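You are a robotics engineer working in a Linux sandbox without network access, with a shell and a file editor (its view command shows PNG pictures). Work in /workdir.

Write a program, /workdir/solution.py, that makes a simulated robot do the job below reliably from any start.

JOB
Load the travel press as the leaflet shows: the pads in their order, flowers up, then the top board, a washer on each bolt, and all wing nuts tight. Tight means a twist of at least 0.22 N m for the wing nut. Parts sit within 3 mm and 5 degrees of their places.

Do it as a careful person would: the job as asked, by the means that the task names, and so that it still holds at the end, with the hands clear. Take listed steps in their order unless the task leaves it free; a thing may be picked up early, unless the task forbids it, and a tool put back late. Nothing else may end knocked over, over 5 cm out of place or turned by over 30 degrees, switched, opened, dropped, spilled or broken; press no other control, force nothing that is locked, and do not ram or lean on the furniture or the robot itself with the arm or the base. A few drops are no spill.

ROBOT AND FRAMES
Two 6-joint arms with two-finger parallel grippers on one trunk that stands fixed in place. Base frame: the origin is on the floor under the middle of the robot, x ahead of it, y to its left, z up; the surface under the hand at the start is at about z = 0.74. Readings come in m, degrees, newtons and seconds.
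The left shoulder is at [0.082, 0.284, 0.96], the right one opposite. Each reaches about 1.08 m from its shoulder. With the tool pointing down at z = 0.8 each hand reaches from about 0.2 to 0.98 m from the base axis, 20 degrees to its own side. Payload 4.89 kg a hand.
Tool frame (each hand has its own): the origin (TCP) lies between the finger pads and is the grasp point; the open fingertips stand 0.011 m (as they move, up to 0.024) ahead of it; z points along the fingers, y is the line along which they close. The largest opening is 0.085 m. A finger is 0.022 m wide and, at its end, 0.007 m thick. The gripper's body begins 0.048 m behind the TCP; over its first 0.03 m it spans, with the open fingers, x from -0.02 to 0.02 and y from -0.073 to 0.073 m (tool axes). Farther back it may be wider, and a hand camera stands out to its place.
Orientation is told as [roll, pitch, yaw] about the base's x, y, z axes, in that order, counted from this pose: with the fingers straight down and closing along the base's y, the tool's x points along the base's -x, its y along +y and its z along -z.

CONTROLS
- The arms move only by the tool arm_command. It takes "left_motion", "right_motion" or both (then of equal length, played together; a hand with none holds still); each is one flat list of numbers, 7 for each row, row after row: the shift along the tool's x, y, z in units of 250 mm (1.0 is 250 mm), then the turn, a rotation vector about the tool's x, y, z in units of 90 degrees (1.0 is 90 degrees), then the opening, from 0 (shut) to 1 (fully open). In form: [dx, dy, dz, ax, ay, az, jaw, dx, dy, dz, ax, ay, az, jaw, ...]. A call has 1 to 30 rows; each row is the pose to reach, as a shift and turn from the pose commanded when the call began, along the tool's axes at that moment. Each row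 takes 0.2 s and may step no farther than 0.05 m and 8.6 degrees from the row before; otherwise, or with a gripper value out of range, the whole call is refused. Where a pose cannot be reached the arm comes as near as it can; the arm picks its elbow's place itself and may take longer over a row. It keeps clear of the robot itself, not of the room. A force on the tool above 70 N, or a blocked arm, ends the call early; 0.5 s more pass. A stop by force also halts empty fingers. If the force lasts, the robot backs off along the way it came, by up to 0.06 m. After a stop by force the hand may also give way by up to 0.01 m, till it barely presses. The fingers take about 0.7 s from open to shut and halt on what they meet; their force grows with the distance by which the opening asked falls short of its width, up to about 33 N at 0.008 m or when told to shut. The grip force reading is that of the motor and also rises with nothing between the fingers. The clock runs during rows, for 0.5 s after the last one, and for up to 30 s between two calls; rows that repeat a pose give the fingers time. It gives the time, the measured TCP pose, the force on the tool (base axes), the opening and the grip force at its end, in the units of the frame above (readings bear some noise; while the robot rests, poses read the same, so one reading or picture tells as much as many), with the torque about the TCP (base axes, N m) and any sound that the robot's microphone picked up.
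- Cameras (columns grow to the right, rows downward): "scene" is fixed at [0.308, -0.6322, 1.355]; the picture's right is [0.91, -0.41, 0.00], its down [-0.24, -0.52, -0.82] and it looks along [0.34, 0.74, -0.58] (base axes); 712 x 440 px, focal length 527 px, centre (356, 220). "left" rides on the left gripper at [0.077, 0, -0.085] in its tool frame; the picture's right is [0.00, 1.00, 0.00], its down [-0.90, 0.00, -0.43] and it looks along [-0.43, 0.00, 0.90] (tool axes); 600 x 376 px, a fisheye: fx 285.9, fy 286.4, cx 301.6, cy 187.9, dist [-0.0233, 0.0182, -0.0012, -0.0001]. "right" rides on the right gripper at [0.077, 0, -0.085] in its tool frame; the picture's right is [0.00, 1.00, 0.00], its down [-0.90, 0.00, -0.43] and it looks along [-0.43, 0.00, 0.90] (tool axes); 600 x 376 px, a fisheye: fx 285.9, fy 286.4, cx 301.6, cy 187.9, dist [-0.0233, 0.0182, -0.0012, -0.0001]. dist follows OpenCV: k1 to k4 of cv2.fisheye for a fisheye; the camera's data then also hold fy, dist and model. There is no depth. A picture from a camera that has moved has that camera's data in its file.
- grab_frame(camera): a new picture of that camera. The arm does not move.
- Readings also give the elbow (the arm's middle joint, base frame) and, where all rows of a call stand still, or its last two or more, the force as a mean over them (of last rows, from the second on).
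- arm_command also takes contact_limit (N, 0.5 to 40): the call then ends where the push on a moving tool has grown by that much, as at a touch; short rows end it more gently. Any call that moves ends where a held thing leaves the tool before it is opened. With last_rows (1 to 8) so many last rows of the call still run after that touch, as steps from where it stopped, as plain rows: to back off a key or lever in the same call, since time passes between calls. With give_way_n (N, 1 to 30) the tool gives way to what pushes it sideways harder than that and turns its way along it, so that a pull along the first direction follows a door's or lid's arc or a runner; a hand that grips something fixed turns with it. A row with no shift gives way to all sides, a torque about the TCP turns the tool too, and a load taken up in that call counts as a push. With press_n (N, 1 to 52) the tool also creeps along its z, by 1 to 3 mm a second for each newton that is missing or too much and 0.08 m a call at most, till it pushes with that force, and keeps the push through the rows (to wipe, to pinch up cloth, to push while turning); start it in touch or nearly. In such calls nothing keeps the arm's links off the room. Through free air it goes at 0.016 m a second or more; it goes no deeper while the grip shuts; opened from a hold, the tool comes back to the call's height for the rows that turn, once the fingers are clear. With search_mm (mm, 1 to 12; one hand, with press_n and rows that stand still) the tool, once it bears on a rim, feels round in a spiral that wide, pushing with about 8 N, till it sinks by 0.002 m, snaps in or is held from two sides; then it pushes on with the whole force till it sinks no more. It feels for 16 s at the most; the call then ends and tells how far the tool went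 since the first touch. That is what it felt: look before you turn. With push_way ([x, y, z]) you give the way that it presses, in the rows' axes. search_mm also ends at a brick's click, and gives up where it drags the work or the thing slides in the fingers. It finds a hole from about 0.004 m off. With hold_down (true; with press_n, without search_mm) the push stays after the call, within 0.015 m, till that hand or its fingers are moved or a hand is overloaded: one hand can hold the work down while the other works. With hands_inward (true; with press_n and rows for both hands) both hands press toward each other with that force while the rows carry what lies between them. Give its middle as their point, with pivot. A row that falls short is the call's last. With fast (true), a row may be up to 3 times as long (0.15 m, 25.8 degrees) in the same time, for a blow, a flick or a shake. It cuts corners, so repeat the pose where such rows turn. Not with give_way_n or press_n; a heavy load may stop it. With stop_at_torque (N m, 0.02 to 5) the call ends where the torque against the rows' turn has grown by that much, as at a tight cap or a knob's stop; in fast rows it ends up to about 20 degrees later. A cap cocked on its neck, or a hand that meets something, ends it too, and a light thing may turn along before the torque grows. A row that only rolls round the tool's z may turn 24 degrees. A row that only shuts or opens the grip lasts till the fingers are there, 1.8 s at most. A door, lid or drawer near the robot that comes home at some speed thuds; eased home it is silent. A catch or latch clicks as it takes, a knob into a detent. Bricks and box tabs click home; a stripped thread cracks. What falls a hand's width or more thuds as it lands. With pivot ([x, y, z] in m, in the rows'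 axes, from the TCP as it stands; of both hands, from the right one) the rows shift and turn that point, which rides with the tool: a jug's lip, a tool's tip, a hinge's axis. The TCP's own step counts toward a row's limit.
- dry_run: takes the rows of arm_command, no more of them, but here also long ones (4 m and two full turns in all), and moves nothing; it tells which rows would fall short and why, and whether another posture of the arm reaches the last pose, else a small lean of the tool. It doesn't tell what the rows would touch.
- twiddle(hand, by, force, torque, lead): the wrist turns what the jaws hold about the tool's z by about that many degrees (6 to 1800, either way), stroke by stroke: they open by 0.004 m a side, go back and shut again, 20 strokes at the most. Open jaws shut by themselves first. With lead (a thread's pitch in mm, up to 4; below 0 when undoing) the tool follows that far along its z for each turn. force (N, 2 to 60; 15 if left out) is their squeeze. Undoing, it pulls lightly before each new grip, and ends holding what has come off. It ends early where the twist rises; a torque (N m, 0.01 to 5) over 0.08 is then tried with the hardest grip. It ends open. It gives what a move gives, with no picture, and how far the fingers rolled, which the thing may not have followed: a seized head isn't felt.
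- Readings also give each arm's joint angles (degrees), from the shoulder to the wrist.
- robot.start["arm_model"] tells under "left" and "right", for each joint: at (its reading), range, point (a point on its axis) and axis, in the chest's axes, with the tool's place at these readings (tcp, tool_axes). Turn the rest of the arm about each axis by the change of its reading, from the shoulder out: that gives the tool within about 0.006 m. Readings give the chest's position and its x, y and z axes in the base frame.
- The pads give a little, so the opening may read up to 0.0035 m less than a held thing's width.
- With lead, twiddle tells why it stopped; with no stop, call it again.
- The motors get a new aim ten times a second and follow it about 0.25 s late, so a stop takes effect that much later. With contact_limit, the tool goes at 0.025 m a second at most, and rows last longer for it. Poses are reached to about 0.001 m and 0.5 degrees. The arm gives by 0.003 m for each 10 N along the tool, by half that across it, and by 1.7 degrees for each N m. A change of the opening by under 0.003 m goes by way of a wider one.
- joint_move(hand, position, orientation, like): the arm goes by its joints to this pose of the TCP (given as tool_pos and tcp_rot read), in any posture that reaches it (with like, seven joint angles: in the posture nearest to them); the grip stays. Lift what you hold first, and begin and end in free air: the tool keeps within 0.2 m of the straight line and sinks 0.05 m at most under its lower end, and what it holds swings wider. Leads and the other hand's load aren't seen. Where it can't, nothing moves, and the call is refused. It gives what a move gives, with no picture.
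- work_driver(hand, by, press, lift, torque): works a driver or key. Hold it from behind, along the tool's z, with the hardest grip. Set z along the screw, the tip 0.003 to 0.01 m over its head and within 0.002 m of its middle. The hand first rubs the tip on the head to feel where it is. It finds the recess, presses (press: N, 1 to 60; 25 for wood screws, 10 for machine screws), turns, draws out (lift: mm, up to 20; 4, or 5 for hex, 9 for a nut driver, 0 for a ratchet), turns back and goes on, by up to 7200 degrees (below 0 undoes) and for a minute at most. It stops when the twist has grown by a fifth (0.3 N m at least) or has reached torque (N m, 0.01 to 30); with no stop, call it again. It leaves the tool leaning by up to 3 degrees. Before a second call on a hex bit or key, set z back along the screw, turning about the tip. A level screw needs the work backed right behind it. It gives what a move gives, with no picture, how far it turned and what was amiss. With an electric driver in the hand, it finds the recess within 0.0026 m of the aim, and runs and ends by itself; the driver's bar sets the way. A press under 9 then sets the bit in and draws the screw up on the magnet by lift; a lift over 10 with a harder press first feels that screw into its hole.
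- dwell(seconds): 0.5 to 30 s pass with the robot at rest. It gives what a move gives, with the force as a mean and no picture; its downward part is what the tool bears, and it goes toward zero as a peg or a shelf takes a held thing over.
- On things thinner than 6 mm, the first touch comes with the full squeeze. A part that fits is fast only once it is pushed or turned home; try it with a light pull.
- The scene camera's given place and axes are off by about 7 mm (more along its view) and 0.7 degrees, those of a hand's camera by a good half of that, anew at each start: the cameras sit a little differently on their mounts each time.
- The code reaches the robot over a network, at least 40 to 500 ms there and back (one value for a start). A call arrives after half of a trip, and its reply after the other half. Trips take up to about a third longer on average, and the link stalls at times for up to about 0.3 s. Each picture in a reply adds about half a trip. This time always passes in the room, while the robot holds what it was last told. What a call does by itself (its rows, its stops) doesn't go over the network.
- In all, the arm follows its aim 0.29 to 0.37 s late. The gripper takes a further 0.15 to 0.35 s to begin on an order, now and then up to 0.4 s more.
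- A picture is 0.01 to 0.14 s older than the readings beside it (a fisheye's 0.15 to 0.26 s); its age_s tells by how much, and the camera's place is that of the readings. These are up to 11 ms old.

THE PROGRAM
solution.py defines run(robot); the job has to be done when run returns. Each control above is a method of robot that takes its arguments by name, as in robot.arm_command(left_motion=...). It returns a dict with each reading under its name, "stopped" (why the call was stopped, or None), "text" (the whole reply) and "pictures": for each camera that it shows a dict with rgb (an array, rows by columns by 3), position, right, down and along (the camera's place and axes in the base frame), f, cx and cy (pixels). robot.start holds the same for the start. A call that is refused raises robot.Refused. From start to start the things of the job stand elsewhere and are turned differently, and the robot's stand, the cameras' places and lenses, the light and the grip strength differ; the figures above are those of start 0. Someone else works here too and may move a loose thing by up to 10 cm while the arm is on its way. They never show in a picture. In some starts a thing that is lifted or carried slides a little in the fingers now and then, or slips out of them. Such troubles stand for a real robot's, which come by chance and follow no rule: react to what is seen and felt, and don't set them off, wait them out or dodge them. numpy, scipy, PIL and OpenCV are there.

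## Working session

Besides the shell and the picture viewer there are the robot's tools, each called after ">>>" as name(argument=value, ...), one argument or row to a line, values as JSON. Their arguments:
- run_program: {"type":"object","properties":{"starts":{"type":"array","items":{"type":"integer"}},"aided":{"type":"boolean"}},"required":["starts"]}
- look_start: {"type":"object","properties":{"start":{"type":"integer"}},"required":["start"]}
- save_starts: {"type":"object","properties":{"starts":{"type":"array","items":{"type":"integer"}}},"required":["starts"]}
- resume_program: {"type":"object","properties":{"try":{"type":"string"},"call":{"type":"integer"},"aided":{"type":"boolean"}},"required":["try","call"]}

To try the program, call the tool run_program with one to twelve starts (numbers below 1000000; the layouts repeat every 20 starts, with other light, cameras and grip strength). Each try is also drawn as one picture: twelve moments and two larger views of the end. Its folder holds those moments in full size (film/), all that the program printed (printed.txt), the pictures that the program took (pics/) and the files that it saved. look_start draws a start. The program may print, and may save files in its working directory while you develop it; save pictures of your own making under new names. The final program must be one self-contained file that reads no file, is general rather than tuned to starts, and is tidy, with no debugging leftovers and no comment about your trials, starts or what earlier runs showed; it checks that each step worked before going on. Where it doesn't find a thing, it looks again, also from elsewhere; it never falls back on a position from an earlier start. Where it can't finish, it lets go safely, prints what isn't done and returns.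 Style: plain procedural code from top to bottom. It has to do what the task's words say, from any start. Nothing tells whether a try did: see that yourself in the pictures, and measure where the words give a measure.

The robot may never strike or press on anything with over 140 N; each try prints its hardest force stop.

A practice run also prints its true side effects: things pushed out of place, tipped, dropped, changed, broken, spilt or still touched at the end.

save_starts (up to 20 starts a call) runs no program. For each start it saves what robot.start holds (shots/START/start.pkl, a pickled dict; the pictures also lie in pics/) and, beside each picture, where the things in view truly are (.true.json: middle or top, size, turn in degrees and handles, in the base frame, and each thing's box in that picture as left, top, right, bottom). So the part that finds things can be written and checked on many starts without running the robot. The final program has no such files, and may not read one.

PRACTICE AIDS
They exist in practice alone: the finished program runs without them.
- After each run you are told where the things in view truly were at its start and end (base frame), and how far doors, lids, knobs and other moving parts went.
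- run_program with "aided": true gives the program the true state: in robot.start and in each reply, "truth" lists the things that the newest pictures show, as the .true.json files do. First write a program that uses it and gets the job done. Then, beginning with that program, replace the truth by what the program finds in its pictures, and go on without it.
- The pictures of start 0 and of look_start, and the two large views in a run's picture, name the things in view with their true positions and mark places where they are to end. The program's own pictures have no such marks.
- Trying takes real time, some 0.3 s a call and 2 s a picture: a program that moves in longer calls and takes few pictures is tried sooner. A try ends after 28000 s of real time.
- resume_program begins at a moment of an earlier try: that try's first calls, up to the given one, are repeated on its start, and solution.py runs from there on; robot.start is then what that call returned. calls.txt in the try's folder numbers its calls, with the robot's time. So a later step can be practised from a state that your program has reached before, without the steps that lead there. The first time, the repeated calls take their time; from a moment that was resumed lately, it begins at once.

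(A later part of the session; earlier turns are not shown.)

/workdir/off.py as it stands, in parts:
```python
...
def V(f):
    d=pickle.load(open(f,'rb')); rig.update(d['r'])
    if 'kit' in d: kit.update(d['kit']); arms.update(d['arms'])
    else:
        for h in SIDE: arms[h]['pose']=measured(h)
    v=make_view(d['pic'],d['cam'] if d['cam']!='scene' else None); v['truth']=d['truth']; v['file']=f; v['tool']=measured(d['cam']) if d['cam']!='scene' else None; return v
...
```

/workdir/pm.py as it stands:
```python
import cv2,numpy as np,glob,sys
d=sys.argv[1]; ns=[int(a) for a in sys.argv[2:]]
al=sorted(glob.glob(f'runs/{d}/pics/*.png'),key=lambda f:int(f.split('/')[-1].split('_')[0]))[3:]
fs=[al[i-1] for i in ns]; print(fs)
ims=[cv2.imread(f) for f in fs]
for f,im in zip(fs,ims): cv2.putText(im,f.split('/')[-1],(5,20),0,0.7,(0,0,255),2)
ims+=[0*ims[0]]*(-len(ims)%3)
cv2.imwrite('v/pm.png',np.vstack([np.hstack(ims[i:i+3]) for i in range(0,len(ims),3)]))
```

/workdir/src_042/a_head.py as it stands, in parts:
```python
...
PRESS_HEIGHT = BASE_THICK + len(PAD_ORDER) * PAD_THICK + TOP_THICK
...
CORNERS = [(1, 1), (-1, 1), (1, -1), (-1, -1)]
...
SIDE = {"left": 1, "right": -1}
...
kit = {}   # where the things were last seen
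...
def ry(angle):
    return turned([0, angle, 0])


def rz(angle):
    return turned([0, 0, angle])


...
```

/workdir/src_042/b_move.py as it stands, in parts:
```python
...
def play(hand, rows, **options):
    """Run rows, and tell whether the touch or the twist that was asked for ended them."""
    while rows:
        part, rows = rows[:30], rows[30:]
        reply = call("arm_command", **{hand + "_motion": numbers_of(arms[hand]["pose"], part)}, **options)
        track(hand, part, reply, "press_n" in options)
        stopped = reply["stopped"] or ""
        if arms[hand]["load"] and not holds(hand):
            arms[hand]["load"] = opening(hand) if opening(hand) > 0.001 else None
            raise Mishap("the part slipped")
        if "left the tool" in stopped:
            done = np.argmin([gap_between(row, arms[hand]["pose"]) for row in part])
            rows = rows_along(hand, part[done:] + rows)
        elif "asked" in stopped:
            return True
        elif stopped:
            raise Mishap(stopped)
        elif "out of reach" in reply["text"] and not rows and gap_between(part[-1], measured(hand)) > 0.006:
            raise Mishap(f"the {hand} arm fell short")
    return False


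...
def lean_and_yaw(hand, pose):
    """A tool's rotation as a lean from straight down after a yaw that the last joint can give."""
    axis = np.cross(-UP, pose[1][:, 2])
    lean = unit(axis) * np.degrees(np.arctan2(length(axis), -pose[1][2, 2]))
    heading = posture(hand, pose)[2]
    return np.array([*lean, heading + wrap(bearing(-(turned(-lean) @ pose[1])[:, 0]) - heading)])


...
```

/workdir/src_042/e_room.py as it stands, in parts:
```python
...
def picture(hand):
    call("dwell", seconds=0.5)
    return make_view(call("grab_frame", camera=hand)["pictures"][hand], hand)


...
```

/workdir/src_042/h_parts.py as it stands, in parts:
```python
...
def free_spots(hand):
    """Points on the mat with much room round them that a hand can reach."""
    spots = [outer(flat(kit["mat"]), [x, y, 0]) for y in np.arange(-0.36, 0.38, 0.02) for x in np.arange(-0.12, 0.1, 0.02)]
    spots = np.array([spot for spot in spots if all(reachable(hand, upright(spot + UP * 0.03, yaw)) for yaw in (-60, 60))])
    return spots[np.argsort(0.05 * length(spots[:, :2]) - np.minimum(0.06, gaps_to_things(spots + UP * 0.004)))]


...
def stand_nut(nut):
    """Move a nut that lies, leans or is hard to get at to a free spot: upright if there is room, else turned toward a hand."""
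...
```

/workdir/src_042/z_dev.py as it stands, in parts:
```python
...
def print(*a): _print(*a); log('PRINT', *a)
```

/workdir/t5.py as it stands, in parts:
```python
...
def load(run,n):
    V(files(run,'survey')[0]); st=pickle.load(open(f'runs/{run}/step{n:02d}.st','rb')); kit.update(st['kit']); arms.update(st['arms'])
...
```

>>> run_program(
  starts=[301,304,305,306,309,311,312,315,316,317,318,319],
)

```text
start 301: the program ran to its end; ended at 1624 s after 853 calls; force stops 0; side effects: none; picture: runs/042_start301/film.png
truly, at the start (base frame, m): green blotting pad middle [0.677, 0.3, 0.775], turned -87.0 degrees; yellow blotting pad middle [0.52, 0.455, 0.775], turned -94.0 degrees; pink blotting pad middle [0.677, 0.455, 0.775], turned -88.0 degrees; blue blotting pad middle [0.52, 0.3, 0.775], turned -92.0 degrees; white blotting pad middle [0.677, -0.215, 0.775], turned -86.0 degrees; travel press top middle [0.67, -0.055, 0.765], turned -90.0 degrees; washer middle [0.548, -0.02, 0.758], turned -90.0 degrees; washer middle [0.548, -0.086, 0.758], turned -90.0 degrees; washer middle [0.548, -0.152, 0.758], turned -90.0 degrees; washer middle [0.548, -0.218, 0.758], turned -90.0 degrees; wing nut middle [0.406, -0.214, 0.75], turned -68.0 degrees; wing nut middle [0.49, -0.198, 0.759], turned -39.0 degrees; wing nut middle [0.443, 0.09, 0.759], turned -22.0 degrees; wing nut middle [0.574, -0.28, 0.759], turned 83.0 degrees; travel press base middle [0.602, 0.12, 0.777], turned -90.0 degrees; travel press work board middle [0.602, 0.12, 0.756], turned -90.0 degrees
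truly, at the end (base frame, m): green blotting pad middle [0.611, 0.117, 0.766], turned -93.0 degrees; yellow blotting pad middle [0.611, 0.118, 0.77], turned -93.0 degrees; pink blotting pad middle [0.611, 0.115, 0.774], turned -94.0 degrees; blue blotting pad middle [0.608, 0.117, 0.778], turned -96.0 degrees; travel press top middle [0.609, 0.116, 0.8], turned -94.0 degrees; washer middle [0.659, 0.059, 0.795], turned -88.0 degrees; washer middle [0.56, 0.174, 0.795], turned -86.0 degrees; washer middle [0.552, 0.068, 0.795], turned -87.0 degrees; washer middle [0.668, 0.166, 0.795], turned -93.0 degrees; wing nut middle [0.552, 0.067, 0.806], turned 82.0 degrees; wing nut middle [0.56, 0.175, 0.806], turned 26.0 degrees; wing nut middle [0.66, 0.059, 0.806], turned 21.0 degrees; wing nut middle [0.668, 0.166, 0.806], turned 164.0 degrees
The press is loaded. Its nuts bore 0.59, 0.62, 0.48, 0.48 N m.

start 304: the program ran to its end; ended at 1926 s after 1020 calls; force stops 0; side effects: none; picture: runs/042_start304/film.png
truly, at the start (base frame, m): green blotting pad middle [0.677, 0.35, 0.775], turned -87.0 degrees; yellow blotting pad middle [0.52, 0.505, 0.775], turned -94.0 degrees; pink blotting pad middle [0.677, 0.505, 0.775], turned -88.0 degrees; blue blotting pad middle [0.52, 0.35, 0.775], turned -92.0 degrees; white blotting pad middle [0.677, -0.165, 0.775], turned -86.0 degrees; travel press top middle [0.67, -0.005, 0.765], turned -90.0 degrees; washer middle [0.548, 0.03, 0.758], turned -90.0 degrees; washer middle [0.548, -0.036, 0.758], turned -90.0 degrees; washer middle [0.548, -0.102, 0.758], turned -90.0 degrees; washer middle [0.548, -0.168, 0.758], turned -90.0 degrees; wing nut middle [0.431, -0.061, 0.75], turned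 -63.0 degrees; wing nut middle [0.413, 0.09, 0.75], turned 105.0 degrees; wing nut middle [0.496, 0.049, 0.759], turned 115.0 degrees; wing nut middle [0.489, -0.028, 0.759], turned 132.0 degrees; travel press base middle [0.602, 0.17, 0.777], turned -90.0 degrees; travel press work board middle [0.602, 0.17, 0.756], turned -90.0 degrees
truly, at the end (base frame, m): green blotting pad middle [0.612, 0.179, 0.766], turned -92.0 degrees; yellow blotting pad middle [0.611, 0.179, 0.77], turned -93.0 degrees; pink blotting pad middle [0.611, 0.179, 0.774], turned -93.0 degrees; blue blotting pad middle [0.611, 0.178, 0.778], turned -94.0 degrees; travel press top middle [0.612, 0.178, 0.8], turned -93.0 degrees; washer middle [0.556, 0.127, 0.795], turned -56.0 degrees; washer middle [0.669, 0.23, 0.795], turned -98.0 degrees; washer middle [0.664, 0.123, 0.795], turned -98.0 degrees; washer middle [0.561, 0.234, 0.795], turned -70.0 degrees; wing nut middle [0.664, 0.122, 0.806], turned 34.0 degrees; wing nut middle [0.556, 0.127, 0.806], turned -142.0 degrees; wing nut middle [0.668, 0.23, 0.806], turned -146.0 degrees; wing nut middle [0.56, 0.235, 0.806], turned -148.0 degrees; travel press work board middle [0.602, 0.17, 0.756], turned -90.0 degrees; travel press base middle [0.612, 0.178, 0.777], turned -92.0 degrees
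lay_top - the part slipped
lay_top - the part slipped
The press is loaded. Its nuts bore 0.39, 0.45, 0.38, 0.39 N m.

start 305: the program ran to its end; ended at 1665 s after 898 calls; force stops 0; side effects: none; picture: runs/042_start305/film.png
truly, at the start (base frame, m): green blotting pad middle [0.577, 0.2, 0.775], turned -87.0 degrees; yellow blotting pad middle [0.42, 0.355, 0.775], turned -94.0 degrees; pink blotting pad middle [0.577, 0.355, 0.775], turned -88.0 degrees; blue blotting pad middle [0.42, 0.2, 0.775], turned -92.0 degrees; white blotting pad middle [0.577, -0.315, 0.775], turned -86.0 degrees; travel press top middle [0.57, -0.155, 0.765], turned -90.0 degrees; washer middle [0.448, -0.12, 0.758], turned -90.0 degrees; washer middle [0.448, -0.186, 0.758], turned -90.0 degrees; washer middle [0.448, -0.252, 0.758], turned -90.0 degrees; washer middle [0.448, -0.318, 0.758], turned -90.0 degrees; wing nut middle [0.4, -0.399, 0.759], turned 20.0 degrees; wing nut middle [0.372, -0.259, 0.759], turned -103.0 degrees; wing nut middle [0.619, -0.417, 0.75], turned 164.0 degrees; wing nut middle [0.312, 0.01, 0.75], turned -97.0 degrees; travel press base middle [0.502, 0.02, 0.777], turned -90.0 degrees; travel press work board middle [0.502, 0.02, 0.756], turned -90.0 degrees
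truly, at the end (base frame, m): green blotting pad middle [0.51, 0.028, 0.766], turned -94.0 degrees; yellow blotting pad middle [0.51, 0.028, 0.77], turned -94.0 degrees; pink blotting pad middle [0.509, 0.026, 0.774], turned -95.0 degrees; blue blotting pad middle [0.509, 0.028, 0.778], turned -94.0 degrees; travel press top middle [0.51, 0.026, 0.8], turned -93.0 degrees; washer middle [0.453, -0.023, 0.795], turned -94.0 degrees; washer middle [0.566, 0.078, 0.794], turned -69.0 degrees; washer middle [0.46, 0.083, 0.795], turned -89.0 degrees; washer middle [0.561, -0.029, 0.795], turned -101.0 degrees; wing nut middle [0.567, 0.078, 0.806], turned 146.0 degrees; wing nut middle [0.459, 0.084, 0.806], turned 23.0 degrees; wing nut middle [0.562, -0.03, 0.806], turned -158.0 degrees; wing nut middle [0.454, -0.024, 0.806], turned 47.0 degrees; flower t-shirt middle [0.844, -0.459, 0.772], its own corners (two of the hem, then the upper outer ends) [[0.923, -0.455, 0.741], [0.851, -0.463, 0.741], [0.795, -0.36, 0.741], [0.899, -0.536, 0.741]], the middle of its top edge [0.76, -0.436, 0.745], 21% lying open
The press is loaded. Its nuts bore 0.59, 0.41, 0.38, 0.42 N m.

start 306: the program ran to its end; ended at 2027 s after 1051 calls; force stops 0; side effects: none; picture: runs/042_start306/film.png
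truly, at the start (base frame, m): green blotting pad middle [0.627, 0.2, 0.775], turned -87.0 degrees; yellow blotting pad middle [0.47, 0.355, 0.775], turned -94.0 degrees; pink blotting pad middle [0.627, 0.355, 0.775], turned -88.0 degrees; blue blotting pad middle [0.47, 0.2, 0.775], turned -92.0 degrees; white blotting pad middle [0.627, -0.315, 0.775], turned -86.0 degrees; travel press top middle [0.62, -0.155, 0.765], turned -90.0 degrees; washer middle [0.498, -0.12, 0.758], turned -90.0 degrees; washer middle [0.498, -0.186, 0.758], turned -90.0 degrees; washer middle [0.498, -0.252, 0.758], turned -90.0 degrees; washer middle [0.498, -0.318, 0.758], turned -90.0 degrees; wing nut middle [0.494, -0.391, 0.759], turned -58.0 degrees; wing nut middle [0.428, 0.021, 0.759], turned -123.0 degrees; wing nut middle [0.423, -0.147, 0.759], turned 170.0 degrees; wing nut middle [0.404, -0.316, 0.759], turned -88.0 degrees; flower t-shirt middle [0.894, -0.459, 0.772], its own corners (two of the hem, then the upper outer ends) [[0.973, -0.455, 0.741], [0.901, -0.463, 0.741], [0.845, -0.36, 0.741], [0.949, -0.536, 0.741]], the middle of its top edge [0.81, -0.436, 0.745], 21% lying open; travel press work board middle [0.552, 0.02, 0.756], turned -90.0 degrees
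truly, at the end (base frame, m): green blotting pad middle [0.553, 0.022, 0.766], turned -92.0 degrees; yellow blotting pad middle [0.553, 0.018, 0.77], turned -92.0 degrees; pink blotting pad middle [0.553, 0.018, 0.774], turned -92.0 degrees; blue blotting pad middle [0.553, 0.021, 0.778], turned -92.0 degrees; travel press top middle [0.553, 0.019, 0.8], turned -92.0 degrees; washer middle [0.498, -0.033, 0.795], turned -90.0 degrees; washer middle [0.501, 0.075, 0.795], turned -84.0 degrees; washer middle [0.605, -0.036, 0.795], turned -97.0 degrees; washer middle [0.608, 0.072, 0.795], turned -93.0 degrees; wing nut middle [0.609, 0.072, 0.806], turned 28.0 degrees; wing nut middle [0.605, -0.036, 0.806], turned -19.0 degrees; wing nut middle [0.501, 0.076, 0.806], turned 155.0 degrees; wing nut middle [0.497, -0.032, 0.806], turned 6.0 degrees
lay_top - the fingers met something on the way down
lay_washer (-1, -1) - it does not go over the bolt
The press is loaded. Its nuts bore 0.39, 0.43, 0.42, 0.41 N m.

start 309: the program ran to its end; ended at 1732 s after 974 calls; force stops 0; side effects: none; picture: runs/042_start309/film.png
truly, at the start (base frame, m): green blotting pad middle [0.627, 0.3, 0.775], turned -87.0 degrees; yellow blotting pad middle [0.47, 0.455, 0.775], turned -94.0 degrees; pink blotting pad middle [0.627, 0.455, 0.775], turned -88.0 degrees; blue blotting pad middle [0.47, 0.3, 0.775], turned -92.0 degrees; white blotting pad middle [0.627, -0.215, 0.775], turned -86.0 degrees; travel press top middle [0.62, -0.055, 0.765], turned -90.0 degrees; washer middle [0.498, -0.02, 0.758], turned -90.0 degrees; washer middle [0.498, -0.086, 0.758], turned -90.0 degrees; washer middle [0.498, -0.152, 0.758], turned -90.0 degrees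; washer middle [0.498, -0.218, 0.758], turned -90.0 degrees; wing nut middle [0.441, 0.207, 0.759], turned -72.0 degrees; wing nut middle [0.639, -0.319, 0.747], turned -39.0 degrees; wing nut middle [0.442, -0.189, 0.759], turned -49.0 degrees; wing nut middle [0.443, -0.316, 0.75], turned 3.0 degrees; travel press work board middle [0.552, 0.12, 0.756], turned -90.0 degrees; travel press base middle [0.552, 0.12, 0.777], turned -90.0 degrees
truly, at the end (base frame, m): green blotting pad middle [0.56, 0.124, 0.766], turned -91.0 degrees; yellow blotting pad middle [0.56, 0.124, 0.77], turned -91.0 degrees; pink blotting pad middle [0.56, 0.124, 0.774], turned -91.0 degrees; blue blotting pad middle [0.559, 0.121, 0.778], turned -92.0 degrees; white blotting pad middle [0.56, 0.122, 0.782], turned -93.0 degrees; travel press top middle [0.558, 0.124, 0.8], turned -94.0 degrees; washer middle [0.502, 0.073, 0.795], turned -101.0 degrees; washer middle [0.509, 0.179, 0.795], turned -99.0 degrees; washer middle [0.61, 0.066, 0.795], turned -101.0 degrees; washer middle [0.616, 0.174, 0.795], turned -95.0 degrees; wing nut middle [0.509, 0.18, 0.806], turned -29.0 degrees; wing nut middle [0.502, 0.072, 0.806], turned -180.0 degrees; wing nut middle [0.617, 0.173, 0.806], turned 19.0 degrees; wing nut middle [0.61, 0.066, 0.806], turned -161.0 degrees
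lay_top - its holes do not show
start_nut (-1, -1) - the fingers missed the part
The press is loaded. Its nuts bore 0.52, 0.36, 0.49, 0.57 N m.

start 311: the program ran to its end; ended at 1819 s after 975 calls; force stops 0; side effects: none; picture: runs/042_start311/film.png
truly, at the start (base frame, m): green blotting pad middle [0.727, 0.2, 0.775], turned -87.0 degrees; yellow blotting pad middle [0.57, 0.355, 0.775], turned -94.0 degrees; pink blotting pad middle [0.727, 0.355, 0.775], turned -88.0 degrees; blue blotting pad middle [0.57, 0.2, 0.775], turned -92.0 degrees; white blotting pad middle [0.727, -0.315, 0.775], turned -86.0 degrees; travel press top middle [0.72, -0.155, 0.765], turned -90.0 degrees; washer middle [0.598, -0.12, 0.758], turned -90.0 degrees; washer middle [0.598, -0.186, 0.758], turned -90.0 degrees; washer middle [0.598, -0.252, 0.758], turned -90.0 degrees; washer middle [0.598, -0.318, 0.758], turned -90.0 degrees; wing nut middle [0.493, 0.12, 0.759], turned 64.0 degrees; wing nut middle [0.51, -0.069, 0.759], turned -1.0 degrees; wing nut middle [0.495, 0.029, 0.759], turned -179.0 degrees; wing nut middle [0.451, -0.373, 0.75], turned 99.0 degrees; travel press work board middle [0.652, 0.02, 0.756], turned -90.0 degrees; travel press base middle [0.652, 0.02, 0.777], turned -90.0 degrees
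truly, at the end (base frame, m): green blotting pad middle [0.658, 0.021, 0.766], turned -93.0 degrees; yellow blotting pad middle [0.658, 0.019, 0.77], turned -94.0 degrees; pink blotting pad middle [0.658, 0.018, 0.774], turned -94.0 degrees; blue blotting pad middle [0.657, 0.019, 0.778], turned -93.0 degrees; travel press top middle [0.657, 0.02, 0.8], turned -92.0 degrees; washer middle [0.714, 0.072, 0.795], turned -95.0 degrees; washer middle [0.607, 0.076, 0.795], turned -115.0 degrees; washer middle [0.709, -0.036, 0.795], turned -91.0 degrees; washer middle [0.602, -0.031, 0.795], turned -85.0 degrees; wing nut middle [0.602, -0.032, 0.806], turned 148.0 degrees; wing nut middle [0.714, 0.072, 0.806], turned 31.0 degrees; wing nut middle [0.606, 0.076, 0.806], turned -27.0 degrees; wing nut middle [0.71, -0.036, 0.806], turned -158.0 degrees
lay_pad blue - it does not lie square on the press
The press is loaded. Its nuts bore 0.46, 0.41, 0.44, 0.34 N m.

start 312: the program ran to its end; ended at 2581 s after 1586 calls; force stops 0; side effects: none; picture: runs/042_start312/film.png
truly, at the start (base frame, m): green blotting pad middle [0.577, 0.3, 0.775], turned -87.0 degrees; yellow blotting pad middle [0.42, 0.455, 0.775], turned -94.0 degrees; pink blotting pad middle [0.577, 0.455, 0.775], turned -88.0 degrees; blue blotting pad middle [0.42, 0.3, 0.775], turned -92.0 degrees; white blotting pad middle [0.577, -0.215, 0.775], turned -86.0 degrees; travel press top middle [0.57, -0.055, 0.765], turned -90.0 degrees; washer middle [0.448, -0.02, 0.758], turned -90.0 degrees; washer middle [0.448, -0.086, 0.758], turned -90.0 degrees; washer middle [0.448, -0.152, 0.758], turned -90.0 degrees; washer middle [0.448, -0.218, 0.758], turned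 -90.0 degrees; wing nut middle [0.344, 0.022, 0.759], turned 158.0 degrees; wing nut middle [0.343, 0.107, 0.759], turned -109.0 degrees; wing nut middle [0.534, -0.325, 0.747], turned -3.0 degrees; wing nut middle [0.502, -0.238, 0.759], turned -110.0 degrees; travel press work board middle [0.502, 0.12, 0.756], turned -90.0 degrees; travel press base middle [0.502, 0.12, 0.777], turned -90.0 degrees
truly, at the end (base frame, m): green blotting pad middle [0.508, 0.127, 0.766], turned -97.0 degrees; yellow blotting pad middle [0.508, 0.128, 0.77], turned -96.0 degrees; pink blotting pad middle [0.508, 0.128, 0.774], turned -97.0 degrees; blue blotting pad middle [0.508, 0.124, 0.778], turned -98.0 degrees; white blotting pad middle [0.508, 0.125, 0.782], turned -98.0 degrees; travel press top middle [0.508, 0.126, 0.8], turned -98.0 degrees; washer middle [0.447, 0.08, 0.795], turned -98.0 degrees; washer middle [0.461, 0.186, 0.795], turned -99.0 degrees; washer middle [0.554, 0.066, 0.795], turned -99.0 degrees; washer middle [0.568, 0.172, 0.795], turned -98.0 degrees; wing nut middle [0.568, 0.173, 0.808], turned 2.0 degrees; wing nut middle [0.555, 0.066, 0.808], turned -177.0 degrees; wing nut middle [0.383, 0.201, 0.755], turned -135.0 degrees; wing nut middle [0.461, 0.187, 0.808], turned -171.0 degrees
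start_nut (1, 1) - the part slipped
start_nut (-1, -1) - the nut does not stand up
start_nut (-1, -1) - the nut does not stand up
start_nut (-1, -1) - the nut does not stand up
start_nut (-1, -1) - the nut does not stand up
start_nut (-1, -1) - the nut does not stand up
start_nut (-1, -1) - the nut does not stand up
Not done (the nut does not stand up): nut 4, tightening

start 315: the program ran to its end; ended at 2078 s after 1070 calls; force stops 0; side effects: none; picture: runs/042_start315/film.png
truly, at the start (base frame, m): green blotting pad middle [0.577, 0.3, 0.775], turned -87.0 degrees; yellow blotting pad middle [0.42, 0.455, 0.775], turned -94.0 degrees; pink blotting pad middle [0.577, 0.455, 0.775], turned -88.0 degrees; blue blotting pad middle [0.42, 0.3, 0.775], turned -92.0 degrees; white blotting pad middle [0.577, -0.215, 0.775], turned -86.0 degrees; travel press top middle [0.57, -0.055, 0.765], turned -90.0 degrees; washer middle [0.448, -0.02, 0.758], turned -90.0 degrees; washer middle [0.448, -0.086, 0.758], turned -90.0 degrees; washer middle [0.448, -0.152, 0.758], turned -90.0 degrees; washer middle [0.448, -0.218, 0.758], turned -90.0 degrees; wing nut middle [0.332, -0.117, 0.75], turned 106.0 degrees; wing nut middle [0.311, 0.158, 0.75], turned 111.0 degrees; wing nut middle [0.677, -0.009, 0.75], turned 80.0 degrees; wing nut middle [0.382, 0.04, 0.759], turned 22.0 degrees; travel press leaflet middle [0.812, 0.258, 0.873], turned -91.0 degrees; flower t-shirt middle [0.844, -0.359, 0.772], its own corners (two of the hem, then the upper outer ends) [[0.923, -0.355, 0.741], [0.851, -0.363, 0.741], [0.795, -0.261, 0.741], [0.899, -0.436, 0.741]], the middle of its top edge [0.76, -0.336, 0.745], 21% lying open
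truly, at the end (base frame, m): green blotting pad middle [0.509, 0.121, 0.766], turned -92.0 degrees; yellow blotting pad middle [0.508, 0.121, 0.77], turned -93.0 degrees; pink blotting pad middle [0.507, 0.12, 0.774], turned -93.0 degrees; blue blotting pad middle [0.507, 0.12, 0.778], turned -93.0 degrees; travel press top middle [0.507, 0.121, 0.8], turned -93.0 degrees; washer middle [0.451, 0.069, 0.795], turned -99.0 degrees; washer middle [0.458, 0.176, 0.795], turned -71.0 degrees; washer middle [0.559, 0.063, 0.795], turned -116.0 degrees; washer middle [0.565, 0.172, 0.795], turned -92.0 degrees; wing nut middle [0.56, 0.063, 0.806], turned -143.0 degrees; wing nut middle [0.565, 0.171, 0.806], turned -136.0 degrees; wing nut middle [0.452, 0.069, 0.806], turned -171.0 degrees; wing nut middle [0.457, 0.177, 0.806], turned 32.0 degrees
start_nut (1, -1) - it does not go over the bolt
The press is loaded. Its nuts bore 0.41, 0.41, 0.38, 0.59 N m.

start 316: the program ran to its end; ended at 1818 s after 989 calls; force stops 0; side effects: none; picture: runs/042_start316/film.png
truly, at the start (base frame, m): green blotting pad middle [0.627, 0.35, 0.775], turned -87.0 degrees; yellow blotting pad middle [0.47, 0.505, 0.775], turned -94.0 degrees; pink blotting pad middle [0.627, 0.505, 0.775], turned -88.0 degrees; blue blotting pad middle [0.47, 0.35, 0.775], turned -92.0 degrees; white blotting pad middle [0.627, -0.165, 0.775], turned -86.0 degrees; travel press top middle [0.599, -0.013, 0.765], turned 178.0 degrees; washer middle [0.498, 0.03, 0.758], turned -90.0 degrees; washer middle [0.498, -0.036, 0.758], turned -90.0 degrees; washer middle [0.498, -0.102, 0.758], turned -90.0 degrees; washer middle [0.498, -0.168, 0.758], turned -90.0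 degrees; wing nut middle [0.433, 0.263, 0.759], turned -147.0 degrees; wing nut middle [0.41, 0.117, 0.759], turned 71.0 degrees; wing nut middle [0.677, 0.109, 0.759], turned 15.0 degrees; wing nut middle [0.403, -0.218, 0.759], turned 172.0 degrees; travel press work board middle [0.552, 0.17, 0.756], turned -90.0 degrees; travel press base middle [0.552, 0.17, 0.777], turned -90.0 degrees
truly, at the end (base frame, m): green blotting pad middle [0.552, 0.172, 0.766], turned -93.0 degrees; yellow blotting pad middle [0.55, 0.17, 0.77], turned -94.0 degrees; pink blotting pad middle [0.55, 0.171, 0.774], turned -94.0 degrees; blue blotting pad middle [0.55, 0.171, 0.778], turned -93.0 degrees; travel press top middle [0.55, 0.17, 0.8], turned 86.0 degrees; washer middle [0.494, 0.121, 0.795], turned -98.0 degrees; washer middle [0.501, 0.228, 0.795], turned -116.0 degrees; washer middle [0.602, 0.115, 0.795], turned -100.0 degrees; washer middle [0.608, 0.221, 0.795], turned -92.0 degrees; wing nut middle [0.501, 0.228, 0.806], turned -21.0 degrees; wing nut middle [0.494, 0.121, 0.806], turned -151.0 degrees; wing nut middle [0.602, 0.114, 0.806], turned 27.0 degrees; wing nut middle [0.609, 0.222, 0.806], turned 109.0 degrees; travel press work board middle [0.552, 0.17, 0.756], turned -90.0 degrees; travel press base middle [0.551, 0.171, 0.777], turned -94.0 degrees
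lay_top - the fingers met something on the way down
The press is loaded. Its nuts bore 0.41, 0.40, 0.52, 0.46 N m.

start 317: the program ran to its end; ended at 1890 s after 970 calls; force stops 0; side effects: none; picture: runs/042_start317/film.png
truly, at the start (base frame, m): green blotting pad middle [0.627, 0.3, 0.775], turned -87.0 degrees; yellow blotting pad middle [0.47, 0.455, 0.775], turned -94.0 degrees; pink blotting pad middle [0.627, 0.455, 0.775], turned -88.0 degrees; blue blotting pad middle [0.47, 0.3, 0.775], turned -92.0 degrees; white blotting pad middle [0.627, -0.215, 0.775], turned -86.0 degrees; travel press top middle [0.62, -0.055, 0.765], turned -90.0 degrees; washer middle [0.498, -0.02, 0.758], turned -90.0 degrees; washer middle [0.498, -0.086, 0.758], turned -90.0 degrees; washer middle [0.498, -0.152, 0.758], turned -90.0 degrees; washer middle [0.498, -0.218, 0.758], turned -90.0 degrees; wing nut middle [0.358, -0.184, 0.75], turned 102.0 degrees; wing nut middle [0.483, -0.316, 0.751], turned -106.0 degrees; wing nut middle [0.434, -0.152, 0.759], turned -5.0 degrees; wing nut middle [0.553, -0.175, 0.759], turned -81.0 degrees; flower t-shirt middle [0.894, -0.359, 0.772], its own corners (two of the hem, then the upper outer ends) [[0.973, -0.355, 0.741], [0.901, -0.363, 0.741], [0.845, -0.26, 0.741], [0.949, -0.436, 0.741]], the middle of its top edge [0.81, -0.336, 0.745], 21% lying open; travel press work board middle [0.552, 0.12, 0.756], turned -90.0 degrees
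truly, at the end (base frame, m): green blotting pad middle [0.557, 0.118, 0.766], turned -92.0 degrees; yellow blotting pad middle [0.557, 0.115, 0.77], turned -94.0 degrees; pink blotting pad middle [0.557, 0.115, 0.774], turned -92.0 degrees; blue blotting pad middle [0.557, 0.115, 0.778], turned -92.0 degrees; white blotting pad middle [0.557, 0.115, 0.782], turned -92.0 degrees; travel press top middle [0.556, 0.118, 0.8], turned -93.0 degrees; washer middle [0.501, 0.065, 0.795], turned -62.0 degrees; washer middle [0.613, 0.169, 0.795], turned -96.0 degrees; washer middle [0.608, 0.061, 0.795], turned -80.0 degrees; washer middle [0.506, 0.173, 0.795], turned -118.0 degrees; wing nut middle [0.5, 0.066, 0.806], turned -147.0 degrees; wing nut middle [0.608, 0.061, 0.806], turned 43.0 degrees; wing nut middle [0.613, 0.168, 0.806], turned 27.0 degrees; wing nut middle [0.505, 0.173, 0.806], turned -7.0 degrees
The press is loaded. Its nuts bore 0.44, 0.50, 0.39, 0.39 N m.

start 318: the program ran to its end; ended at 2026 s after 991 calls; force stops 0; side effects: none; picture: runs/042_start318/film.png
truly, at the start (base frame, m): green blotting pad middle [0.577, 0.15, 0.775], turned -87.0 degrees; yellow blotting pad middle [0.42, 0.305, 0.775], turned -94.0 degrees; pink blotting pad middle [0.577, 0.305, 0.775], turned -88.0 degrees; blue blotting pad middle [0.42, 0.15, 0.775], turned -92.0 degrees; white blotting pad middle [0.577, -0.365, 0.775], turned -86.0 degrees; travel press top middle [0.57, -0.205, 0.765], turned -90.0 degrees; washer middle [0.448, -0.17, 0.758], turned -90.0 degrees; washer middle [0.448, -0.236, 0.758], turned -90.0 degrees; washer middle [0.448, -0.302, 0.758], turned -90.0 degrees; washer middle [0.448, -0.368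, 0.758], turned -90.0 degrees; wing nut middle [0.309, -0.343, 0.75], turned 76.0 degrees; wing nut middle [0.399, 0.005, 0.759], turned 136.0 degrees; wing nut middle [0.325, -0.149, 0.75], turned -8.0 degrees; wing nut middle [0.5, -0.463, 0.752], turned -81.0 degrees; travel press leaflet middle [0.781, 0.006, 0.873], turned -90.0 degrees; travel press work board middle [0.502, -0.03, 0.756], turned -90.0 degrees
truly, at the end (base frame, m): green blotting pad middle [0.508, -0.027, 0.766], turned -92.0 degrees; yellow blotting pad middle [0.507, -0.029, 0.77], turned -93.0 degrees; pink blotting pad middle [0.507, -0.029, 0.774], turned -93.0 degrees; blue blotting pad middle [0.507, -0.029, 0.778], turned -92.0 degrees; travel press top middle [0.508, -0.027, 0.8], turned -93.0 degrees; washer middle [0.452, -0.079, 0.795], turned -90.0 degrees; washer middle [0.564, 0.024, 0.795], turned -94.0 degrees; washer middle [0.56, -0.084, 0.795], turned -100.0 degrees; washer middle [0.457, 0.028, 0.795], turned -71.0 degrees; wing nut middle [0.451, -0.079, 0.806], turned 170.0 degrees; wing nut middle [0.564, 0.023, 0.806], turned 128.0 degrees; wing nut middle [0.456, 0.029, 0.806], turned -36.0 degrees; wing nut middle [0.559, -0.084, 0.806], turned 10.0 degrees; flower t-shirt middle [0.844, -0.509, 0.772], its own corners (two of the hem, then the upper outer ends) [[0.923, -0.505, 0.741], [0.851, -0.513, 0.741], [0.795, -0.41, 0.741], [0.899, -0.586, 0.741]], the middle of its top edge [0.76, -0.486, 0.745], 21% lying open
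The press is loaded. Its nuts bore 0.40, 0.46, 0.52, 0.55 N m.

start 319: the program ran to its end; ended at 2026 s after 1111 calls; force stops 0; side effects: none; picture: runs/042_start319/film.png
truly, at the start (base frame, m): green blotting pad middle [0.677, 0.35, 0.775], turned -87.0 degrees; yellow blotting pad middle [0.52, 0.505, 0.775], turned -94.0 degrees; pink blotting pad middle [0.677, 0.505, 0.775], turned -88.0 degrees; blue blotting pad middle [0.52, 0.35, 0.775], turned -92.0 degrees; white blotting pad middle [0.677, -0.165, 0.775], turned -86.0 degrees; travel press top middle [0.67, -0.005, 0.765], turned -90.0 degrees; washer middle [0.548, 0.03, 0.758], turned -90.0 degrees; washer middle [0.548, -0.036, 0.758], turned -90.0 degrees; washer middle [0.548, -0.102, 0.758], turned -90.0 degrees; washer middle [0.548, -0.168, 0.758], turned -90.0 degrees; wing nut middle [0.417, -0.145, 0.75], turned 8.0 degrees; wing nut middle [0.456, -0.268, 0.75], turned 98.0 degrees; wing nut middle [0.671, -0.267, 0.75], turned 174.0 degrees; wing nut middle [0.593, -0.199, 0.759], turned 120.0 degrees; travel press work board middle [0.602, 0.17, 0.756], turned -90.0 degrees; travel press base middle [0.602, 0.17, 0.777], turned -90.0 degrees
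truly, at the end (base frame, m): green blotting pad middle [0.617, 0.175, 0.766], turned -91.0 degrees; yellow blotting pad middle [0.616, 0.172, 0.77], turned -93.0 degrees; pink blotting pad middle [0.616, 0.172, 0.774], turned -92.0 degrees; blue blotting pad middle [0.615, 0.174, 0.778], turned -92.0 degrees; white blotting pad middle [0.615, 0.172, 0.782], turned -93.0 degrees; travel press top middle [0.617, 0.175, 0.8], turned -92.0 degrees; washer middle [0.559, 0.123, 0.795], turned -122.0 degrees; washer middle [0.672, 0.226, 0.794], turned -113.0 degrees; washer middle [0.667, 0.118, 0.795], turned -73.0 degrees; washer middle [0.563, 0.23, 0.795], turned -87.0 degrees; wing nut middle [0.668, 0.118, 0.806], turned 13.0 degrees; wing nut middle [0.56, 0.122, 0.806], turned -94.0 degrees; wing nut middle [0.672, 0.226, 0.806], turned 117.0 degrees; wing nut middle [0.564, 0.23, 0.806], turned -131.0 degrees; travel press work board middle [0.602, 0.17, 0.756], turned -90.0 degrees; travel press base middle [0.616, 0.174, 0.777], turned -92.0 degrees
lay_top - the fingers met something on the way down
start_nut (-1, -1) - the part slipped
tighten_nuts - the left arm fell short
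The press is loaded. Its nuts bore 0.55, 0.50, 0.43, 0.38 N m.
```

```bash
cd /workdir; ls runs/042_start312/pics/*.png | wc -l; python - <<'EOF'
import glob,json,numpy as np
al=sorted(glob.glob('runs/042_start312/pics/*.json'),key=lambda f:int(f.split('/')[-1].split('_')[0]))[3:]
calls=[l.split() for l in open('runs/042_start312/calls.txt') if 'grab' in l]
for i,(f,c) in enumerate(zip(al,calls)):
    if 62<i<150: p=json.load(open(f)); print(i+1,f.split('/')[-1][:-5],'call',c[0],c[1],np.round(np.array(p['position'])*1000).astype(int), end=' | ' if i%2 else '\n')
EOF
```

```text
227
64 460_left call 416 625.2 [ 562  401 1058] | 65 464_left call 420 628.9 [ 402  420 1059]
66 468_left call 424 633.1 [ 402  170 1055] | 67 472_left call 428 637.0 [ 582  171 1057]
68 477_right call 432 642.1 [ 582  -84 1060] | 69 481_right call 436 646.1 [ 380  -81 1060]
70 485_right call 440 650.4 [ 401 -301 1059] | 71 489_right call 444 654.2 [ 581 -302 1059]
72 493_right call 448 664.0 [342  22 920] | 73 497_right call 452 667.7 [286  80 910]
74 501_right call 456 671.6 [286 -40 910] | 75 513_right call 467 706.4 [632 165 919]
76 541_right call 493 784.3 [556 172 965] | 77 545_right call 497 788.9 [501 117 968]
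78 549_right call 501 794.3 [ 500 -238  915] | 79 553_right call 505 798.0 [ 444 -181  906]
80 558_right call 509 801.9 [ 443 -299  905] | 81 572_right call 523 832.9 [524 174 920]
82 599_right call 548 909.0 [446 174 965] | 83 603_right call 552 913.7 [500 118 970]
84 607_right call 556 918.5 [343 110 918] | 85 611_right call 560 923.0 [336 188 908]
86 615_right call 564 927.5 [259  98 907] | 87 626_right call 574 959.8 [629  48 918]
88 652_right call 599 1037.1 [554  65 965] | 89 657_right call 603 1041.7 [500 118 970]
90 661_right call 607 1047.5 [ 513 -342  907] | 91 665_right call 611 1051.3 [ 457 -285  897]
92 669_right call 615 1055.2 [ 457 -405  897] | 93 692_left call 637 1099.6 [382 202 918]
94 696_left call 641 1103.5 [315 162 905] | 95 700_left call 645 1109.1 [431 141 906]
96 719_left call 664 1139.4 [383 204 918] | 97 723_left call 668 1143.3 [315 164 907]
98 730_left call 675 1150.8 [400 167 924] | 99 747_left call 691 1184.5 [383 205 918]
100 751_left call 695 1188.5 [316 164 908] | 101 758_left call 702 1196.0 [401 169 923]
102 774_left call 717 1227.2 [382 202 919] | 103 778_left call 721 1231.1 [316 163 908]
104 785_left call 728 1238.6 [400 166 924] | 105 802_left call 745 1274.7 [507 127 968]
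106 806_left call 749 1279.5 [ 563  400 1061] | 107 811_left call 753 1283.2 [ 403  419 1060]
108 815_left call 757 1287.3 [ 401  170 1058] | 109 819_left call 761 1291.3 [ 582  169 1059]
110 823_right call 765 1296.5 [ 580  -81 1060] | 111 827_right call 769 1300.4 [ 381  -84 1058]
112 831_right call 773 1304.5 [ 400 -304 1057] | 113 835_right call 777 1308.5 [ 581 -302 1057]
114 839_left call 781 1319.3 [381 201 919] | 115 843_left call 785 1323.2 [314 160 907]
116 847_left call 789 1328.8 [430 139 908] | 117 870_left call 811 1361.6 [383 203 918]
118 874_left call 815 1365.5 [316 162 907] | 119 881_left call 822 1373.1 [401 164 925]
120 896_left call 837 1404.9 [382 202 919] | 121 900_left call 841 1408.8 [316 161 908]
122 907_left call 848 1416.2 [400 164 925] | 123 923_left call 863 1448.0 [383 202 918]
124 927_left call 867 1452.0 [317 161 909] | 125 934_left call 874 1459.5 [401 164 924]
126 949_left call 889 1490.9 [383 202 919] | 127 953_left call 893 1494.8 [316 160 908]
128 961_left call 900 1502.3 [401 164 925] | 129 979_left call 918 1539.9 [506 126 967]
130 983_left call 922 1544.7 [ 562  399 1060] | 131 987_left call 926 1548.4 [ 403  420 1059]
132 991_left call 930 1552.5 [ 402  169 1058] | 133 995_left call 934 1556.4 [ 582  169 1058]
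134 999_right call 938 1561.5 [ 580  -82 1058] | 135 1003_right call 942 1565.5 [ 380  -82 1057]
136 1007_right call 946 1569.6 [ 401 -302 1056] | 137 1011_right call 950 1573.5 [ 580 -301 1058]
138 1016_left call 954 1584.6 [380 201 918] | 139 1020_left call 958 1588.5 [313 159 907]
140 1024_left call 962 1594.1 [430 138 907] | 141 1042_left call 980 1624.2 [382 201 918]
142 1046_left call 984 1628.2 [314 160 908] | 143 1053_left call 991 1635.7 [398 163 923]
144 1067_left call 1005 1666.4 [383 202 918] | 145 1072_left call 1009 1670.3 [316 160 907]
146 1079_left call 1016 1677.9 [402 164 924] | 147 1094_left call 1031 1710.3 [383 202 918]
148 1098_left call 1035 1714.2 [315 160 908] | 149 1105_left call 1042 1721.7 [400 163 924]
150 1121_left call 1058 1754.2 [383 200 919] | 
```

View /workdir/runs/042_start312/film.png

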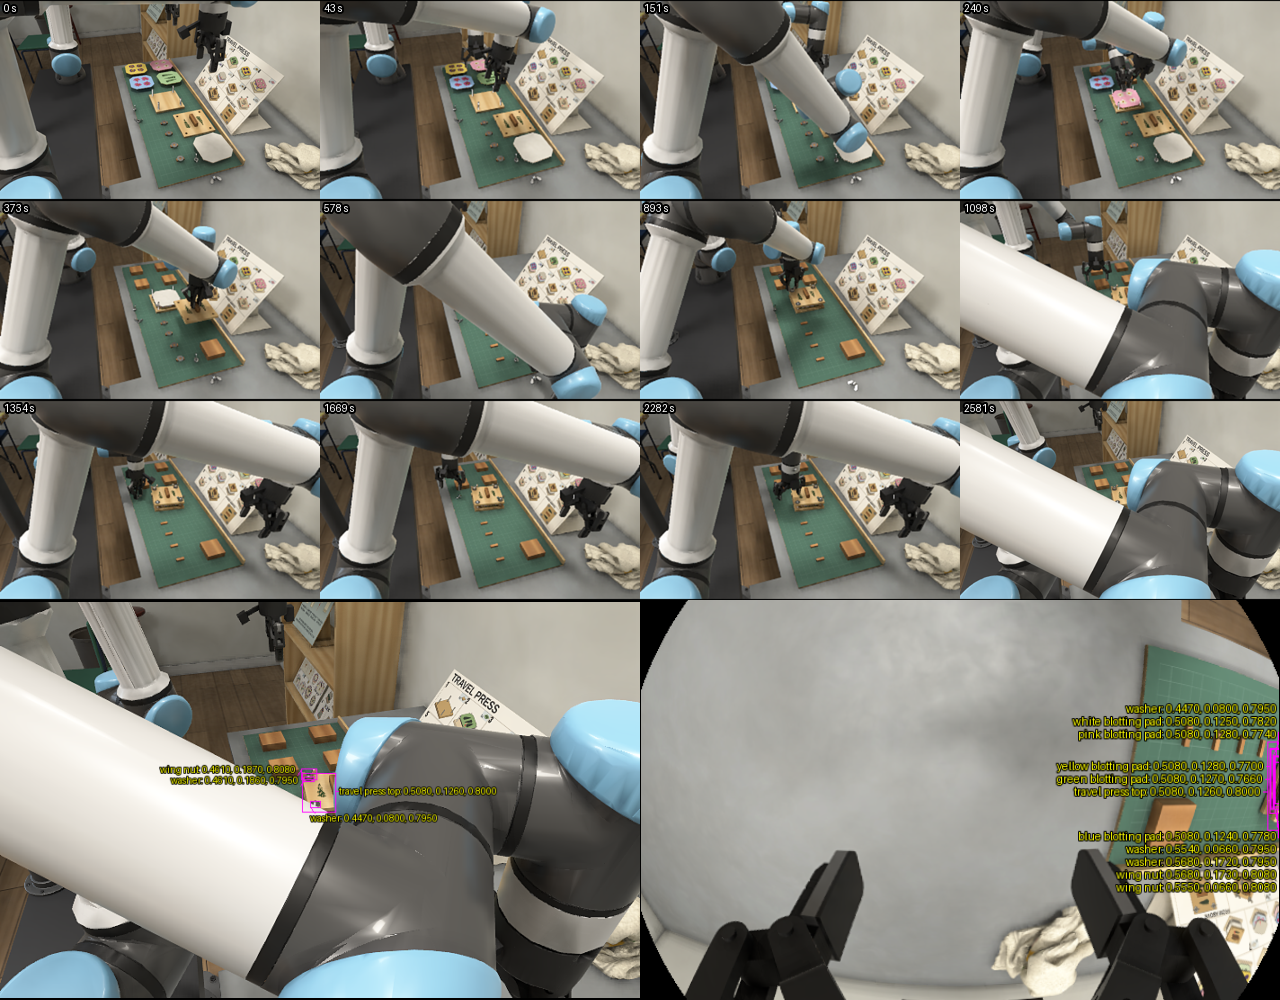

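```bash
cd /workdir && sed -n 615,692p runs/042_start312/calls.txt | awk '{printf "%s:%s ", $1, $4}' | sed 's/arm_command/A/g; s/dry_run/D/g; s/grab_frame/G/g; s/dwell/w/g'; echo; python pm.py 042_start312 90 93 96 99 114 117; cat > n1.py <<'EOF'
exec(open('off.py').read())
def setup(run,press_off=(.006,.006,-8),started=3):
    v=V(sorted(glob.glob(f'runs/{run}/s*.pkl'))[-1])
    kit.update(started=list(CORNERS[:started]),sheets={},washers=[],nuts=[],stack=PRESS_HEIGHT,blocked=[])
    kit['press']=kit['mat']+press_off
    return v
EOF
python - <<'EOF'
exec(open('n1.py').read())
setup('039_start212')
for h in SIDE: print(h,(free_spots(h)[:12,:2]*1000).round().astype(int).tolist())
def put_aside(kind,part,choices,jaw,*a):
    for h,p,l in itertools.islice(choices,12): print('  ',h,(p[0]*1000).round(),np.round(lean_and_yaw(h,p)),(l[0]*1000).round(),np.round(lean_and_yaw(h,l)))
for pos,e in (([0.5343, -0.3247, 0.7475], [97.2, 73.7, 4.5]),):
    stand_nut((np.array(pos),Rotation.from_euler('xyz',e,degrees=True).as_matrix()))
print()
stand_nut((np.array([.383,.201,.7555]),rz(135)@ry(92)@rz(17)))
EOF
```

```text
615:G 616:D 617:D 618:D 619:D 620:D 621:D 622:A 623:A 624:A 625:A 626:A 627:A 628:A 629:A 630:A 631:A 632:D 633:A 634:D 635:A 636:w 637:G 638:D 639:A 640:w 641:G 642:D 643:A 644:w 645:G 646:D 647:D 648:D 649:D 650:D 651:A 652:A 653:A 654:A 655:A 656:A 657:A 658:A 659:A 660:A 661:D 662:A 663:w 664:G 665:D 666:A 667:w 668:G 669:D 670:D 671:D 672:D 673:A 674:w 675:G 676:D 677:D 678:A 679:A 680:A 681:A 682:A 683:A 684:A 685:A 686:A 687:A 688:D 689:A 690:w 691:G 692:D 
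['runs/042_start312/pics/661_right.png', 'runs/042_start312/pics/692_left.png', 'runs/042_start312/pics/719_left.png', 'runs/042_start312/pics/747_left.png', 'runs/042_start312/pics/839_left.png', 'runs/042_start312/pics/870_left.png']
left [[383, 200], [383, 180], [383, 160], [383, 120], [523, -20], [523, -40], [523, -60], [523, -80], [523, -100], [523, -120], [543, -20], [383, 140]]
right [[383, 200], [383, 180], [383, 160], [383, 120], [523, -20], [523, -40], [523, -60], [523, -80], [523, -100], [523, -120], [543, -20], [383, 140]]
   right [ 534. -340.  766.] [ 40.  -2.   0. -93.] [369. 187. 774.] [ 37. -37.   0.  45.]
   right [ 534. -340.  766.] [ 40.  -2.   0. -93.] [369. 167. 774.] [ 37. -37.   0.  45.]
   right [ 534. -330.  765.] [ 0. -0.  0. 87.] [379. 204. 774.] [  0.  -0.   0. -46.]
   right [ 534. -335.  765.] [ 0. -0.  0. 87.] [376. 207. 774.] [  0.  -0.   0. -46.]
   right [ 534. -325.  765.] [ 0. -0.  0. 87.] [383. 200. 774.] [  0.  -0.   0. -46.]
   right [ 534. -330.  765.] [  0.  -0.   0. -93.] [379. 204. 774.] [  0.  -0.   0. 134.]
   right [ 534. -325.  765.] [  0.  -0.   0. -93.] [383. 200. 774.] [  0.  -0.   0. 134.]
   right [ 534. -335.  765.] [  0.  -0.   0. -93.] [376. 207. 774.] [  0.  -0.   0. 134.]
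   right [ 534. -330.  774.] [ 0. -0.  0. 87.] [379. 204. 783.] [  0.  -0.   0. -46.]
   right [ 534. -335.  774.] [ 0. -0.  0. 87.] [376. 207. 783.] [  0.  -0.   0. -46.]
   right [ 534. -325.  774.] [ 0. -0.  0. 87.] [383. 200. 783.] [  0.  -0.   0. -46.]
   right [ 534. -330.  774.] [  0.  -0.   0. -93.] [379. 204. 783.] [  0.  -0.   0. 134.]

   left [379. 205. 774.] [  0.  -0.   0. -46.] [379. 204. 774.] [  0.  -0.   0. -46.]
   left [376. 208. 774.] [  0.  -0.   0. -46.] [376. 207. 774.] [  0.  -0.   0. -46.]
   left [383. 201. 774.] [  0.  -0.   0. -46.] [383. 200. 774.] [  0.  -0.   0. -46.]
   left [379. 205. 774.] [  0.  -0.   0. 134.] [379. 204. 774.] [  0.  -0.   0. 134.]
   left [383. 201. 774.] [  0.  -0.   0. 134.] [383. 200. 774.] [  0.  -0.   0. 134.]
   left [376. 208. 774.] [  0.  -0.   0. 134.] [376. 207. 774.] [  0.  -0.   0. 134.]
   right [379. 205. 774.] [  0.  -0.   0. -46.] [379. 204. 774.] [  0.  -0.   0. -46.]
   right [376. 208. 774.] [  0.  -0.   0. -46.] [376. 207. 774.] [  0.  -0.   0. -46.]
   right [383. 201. 774.] [  0.  -0.   0. -46.] [383. 200. 774.] [  0.  -0.   0. -46.]
   right [379. 205. 774.] [  0.  -0.   0. 134.] [379. 204. 774.] [  0.  -0.   0. 134.]
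   right [383. 201. 774.] [  0.  -0.   0. 134.] [383. 200. 774.] [  0.  -0.   0. 134.]
   right [376. 208. 774.] [  0.  -0.   0. 134.] [376. 207. 774.] [  0.  -0.   0. 134.]
```

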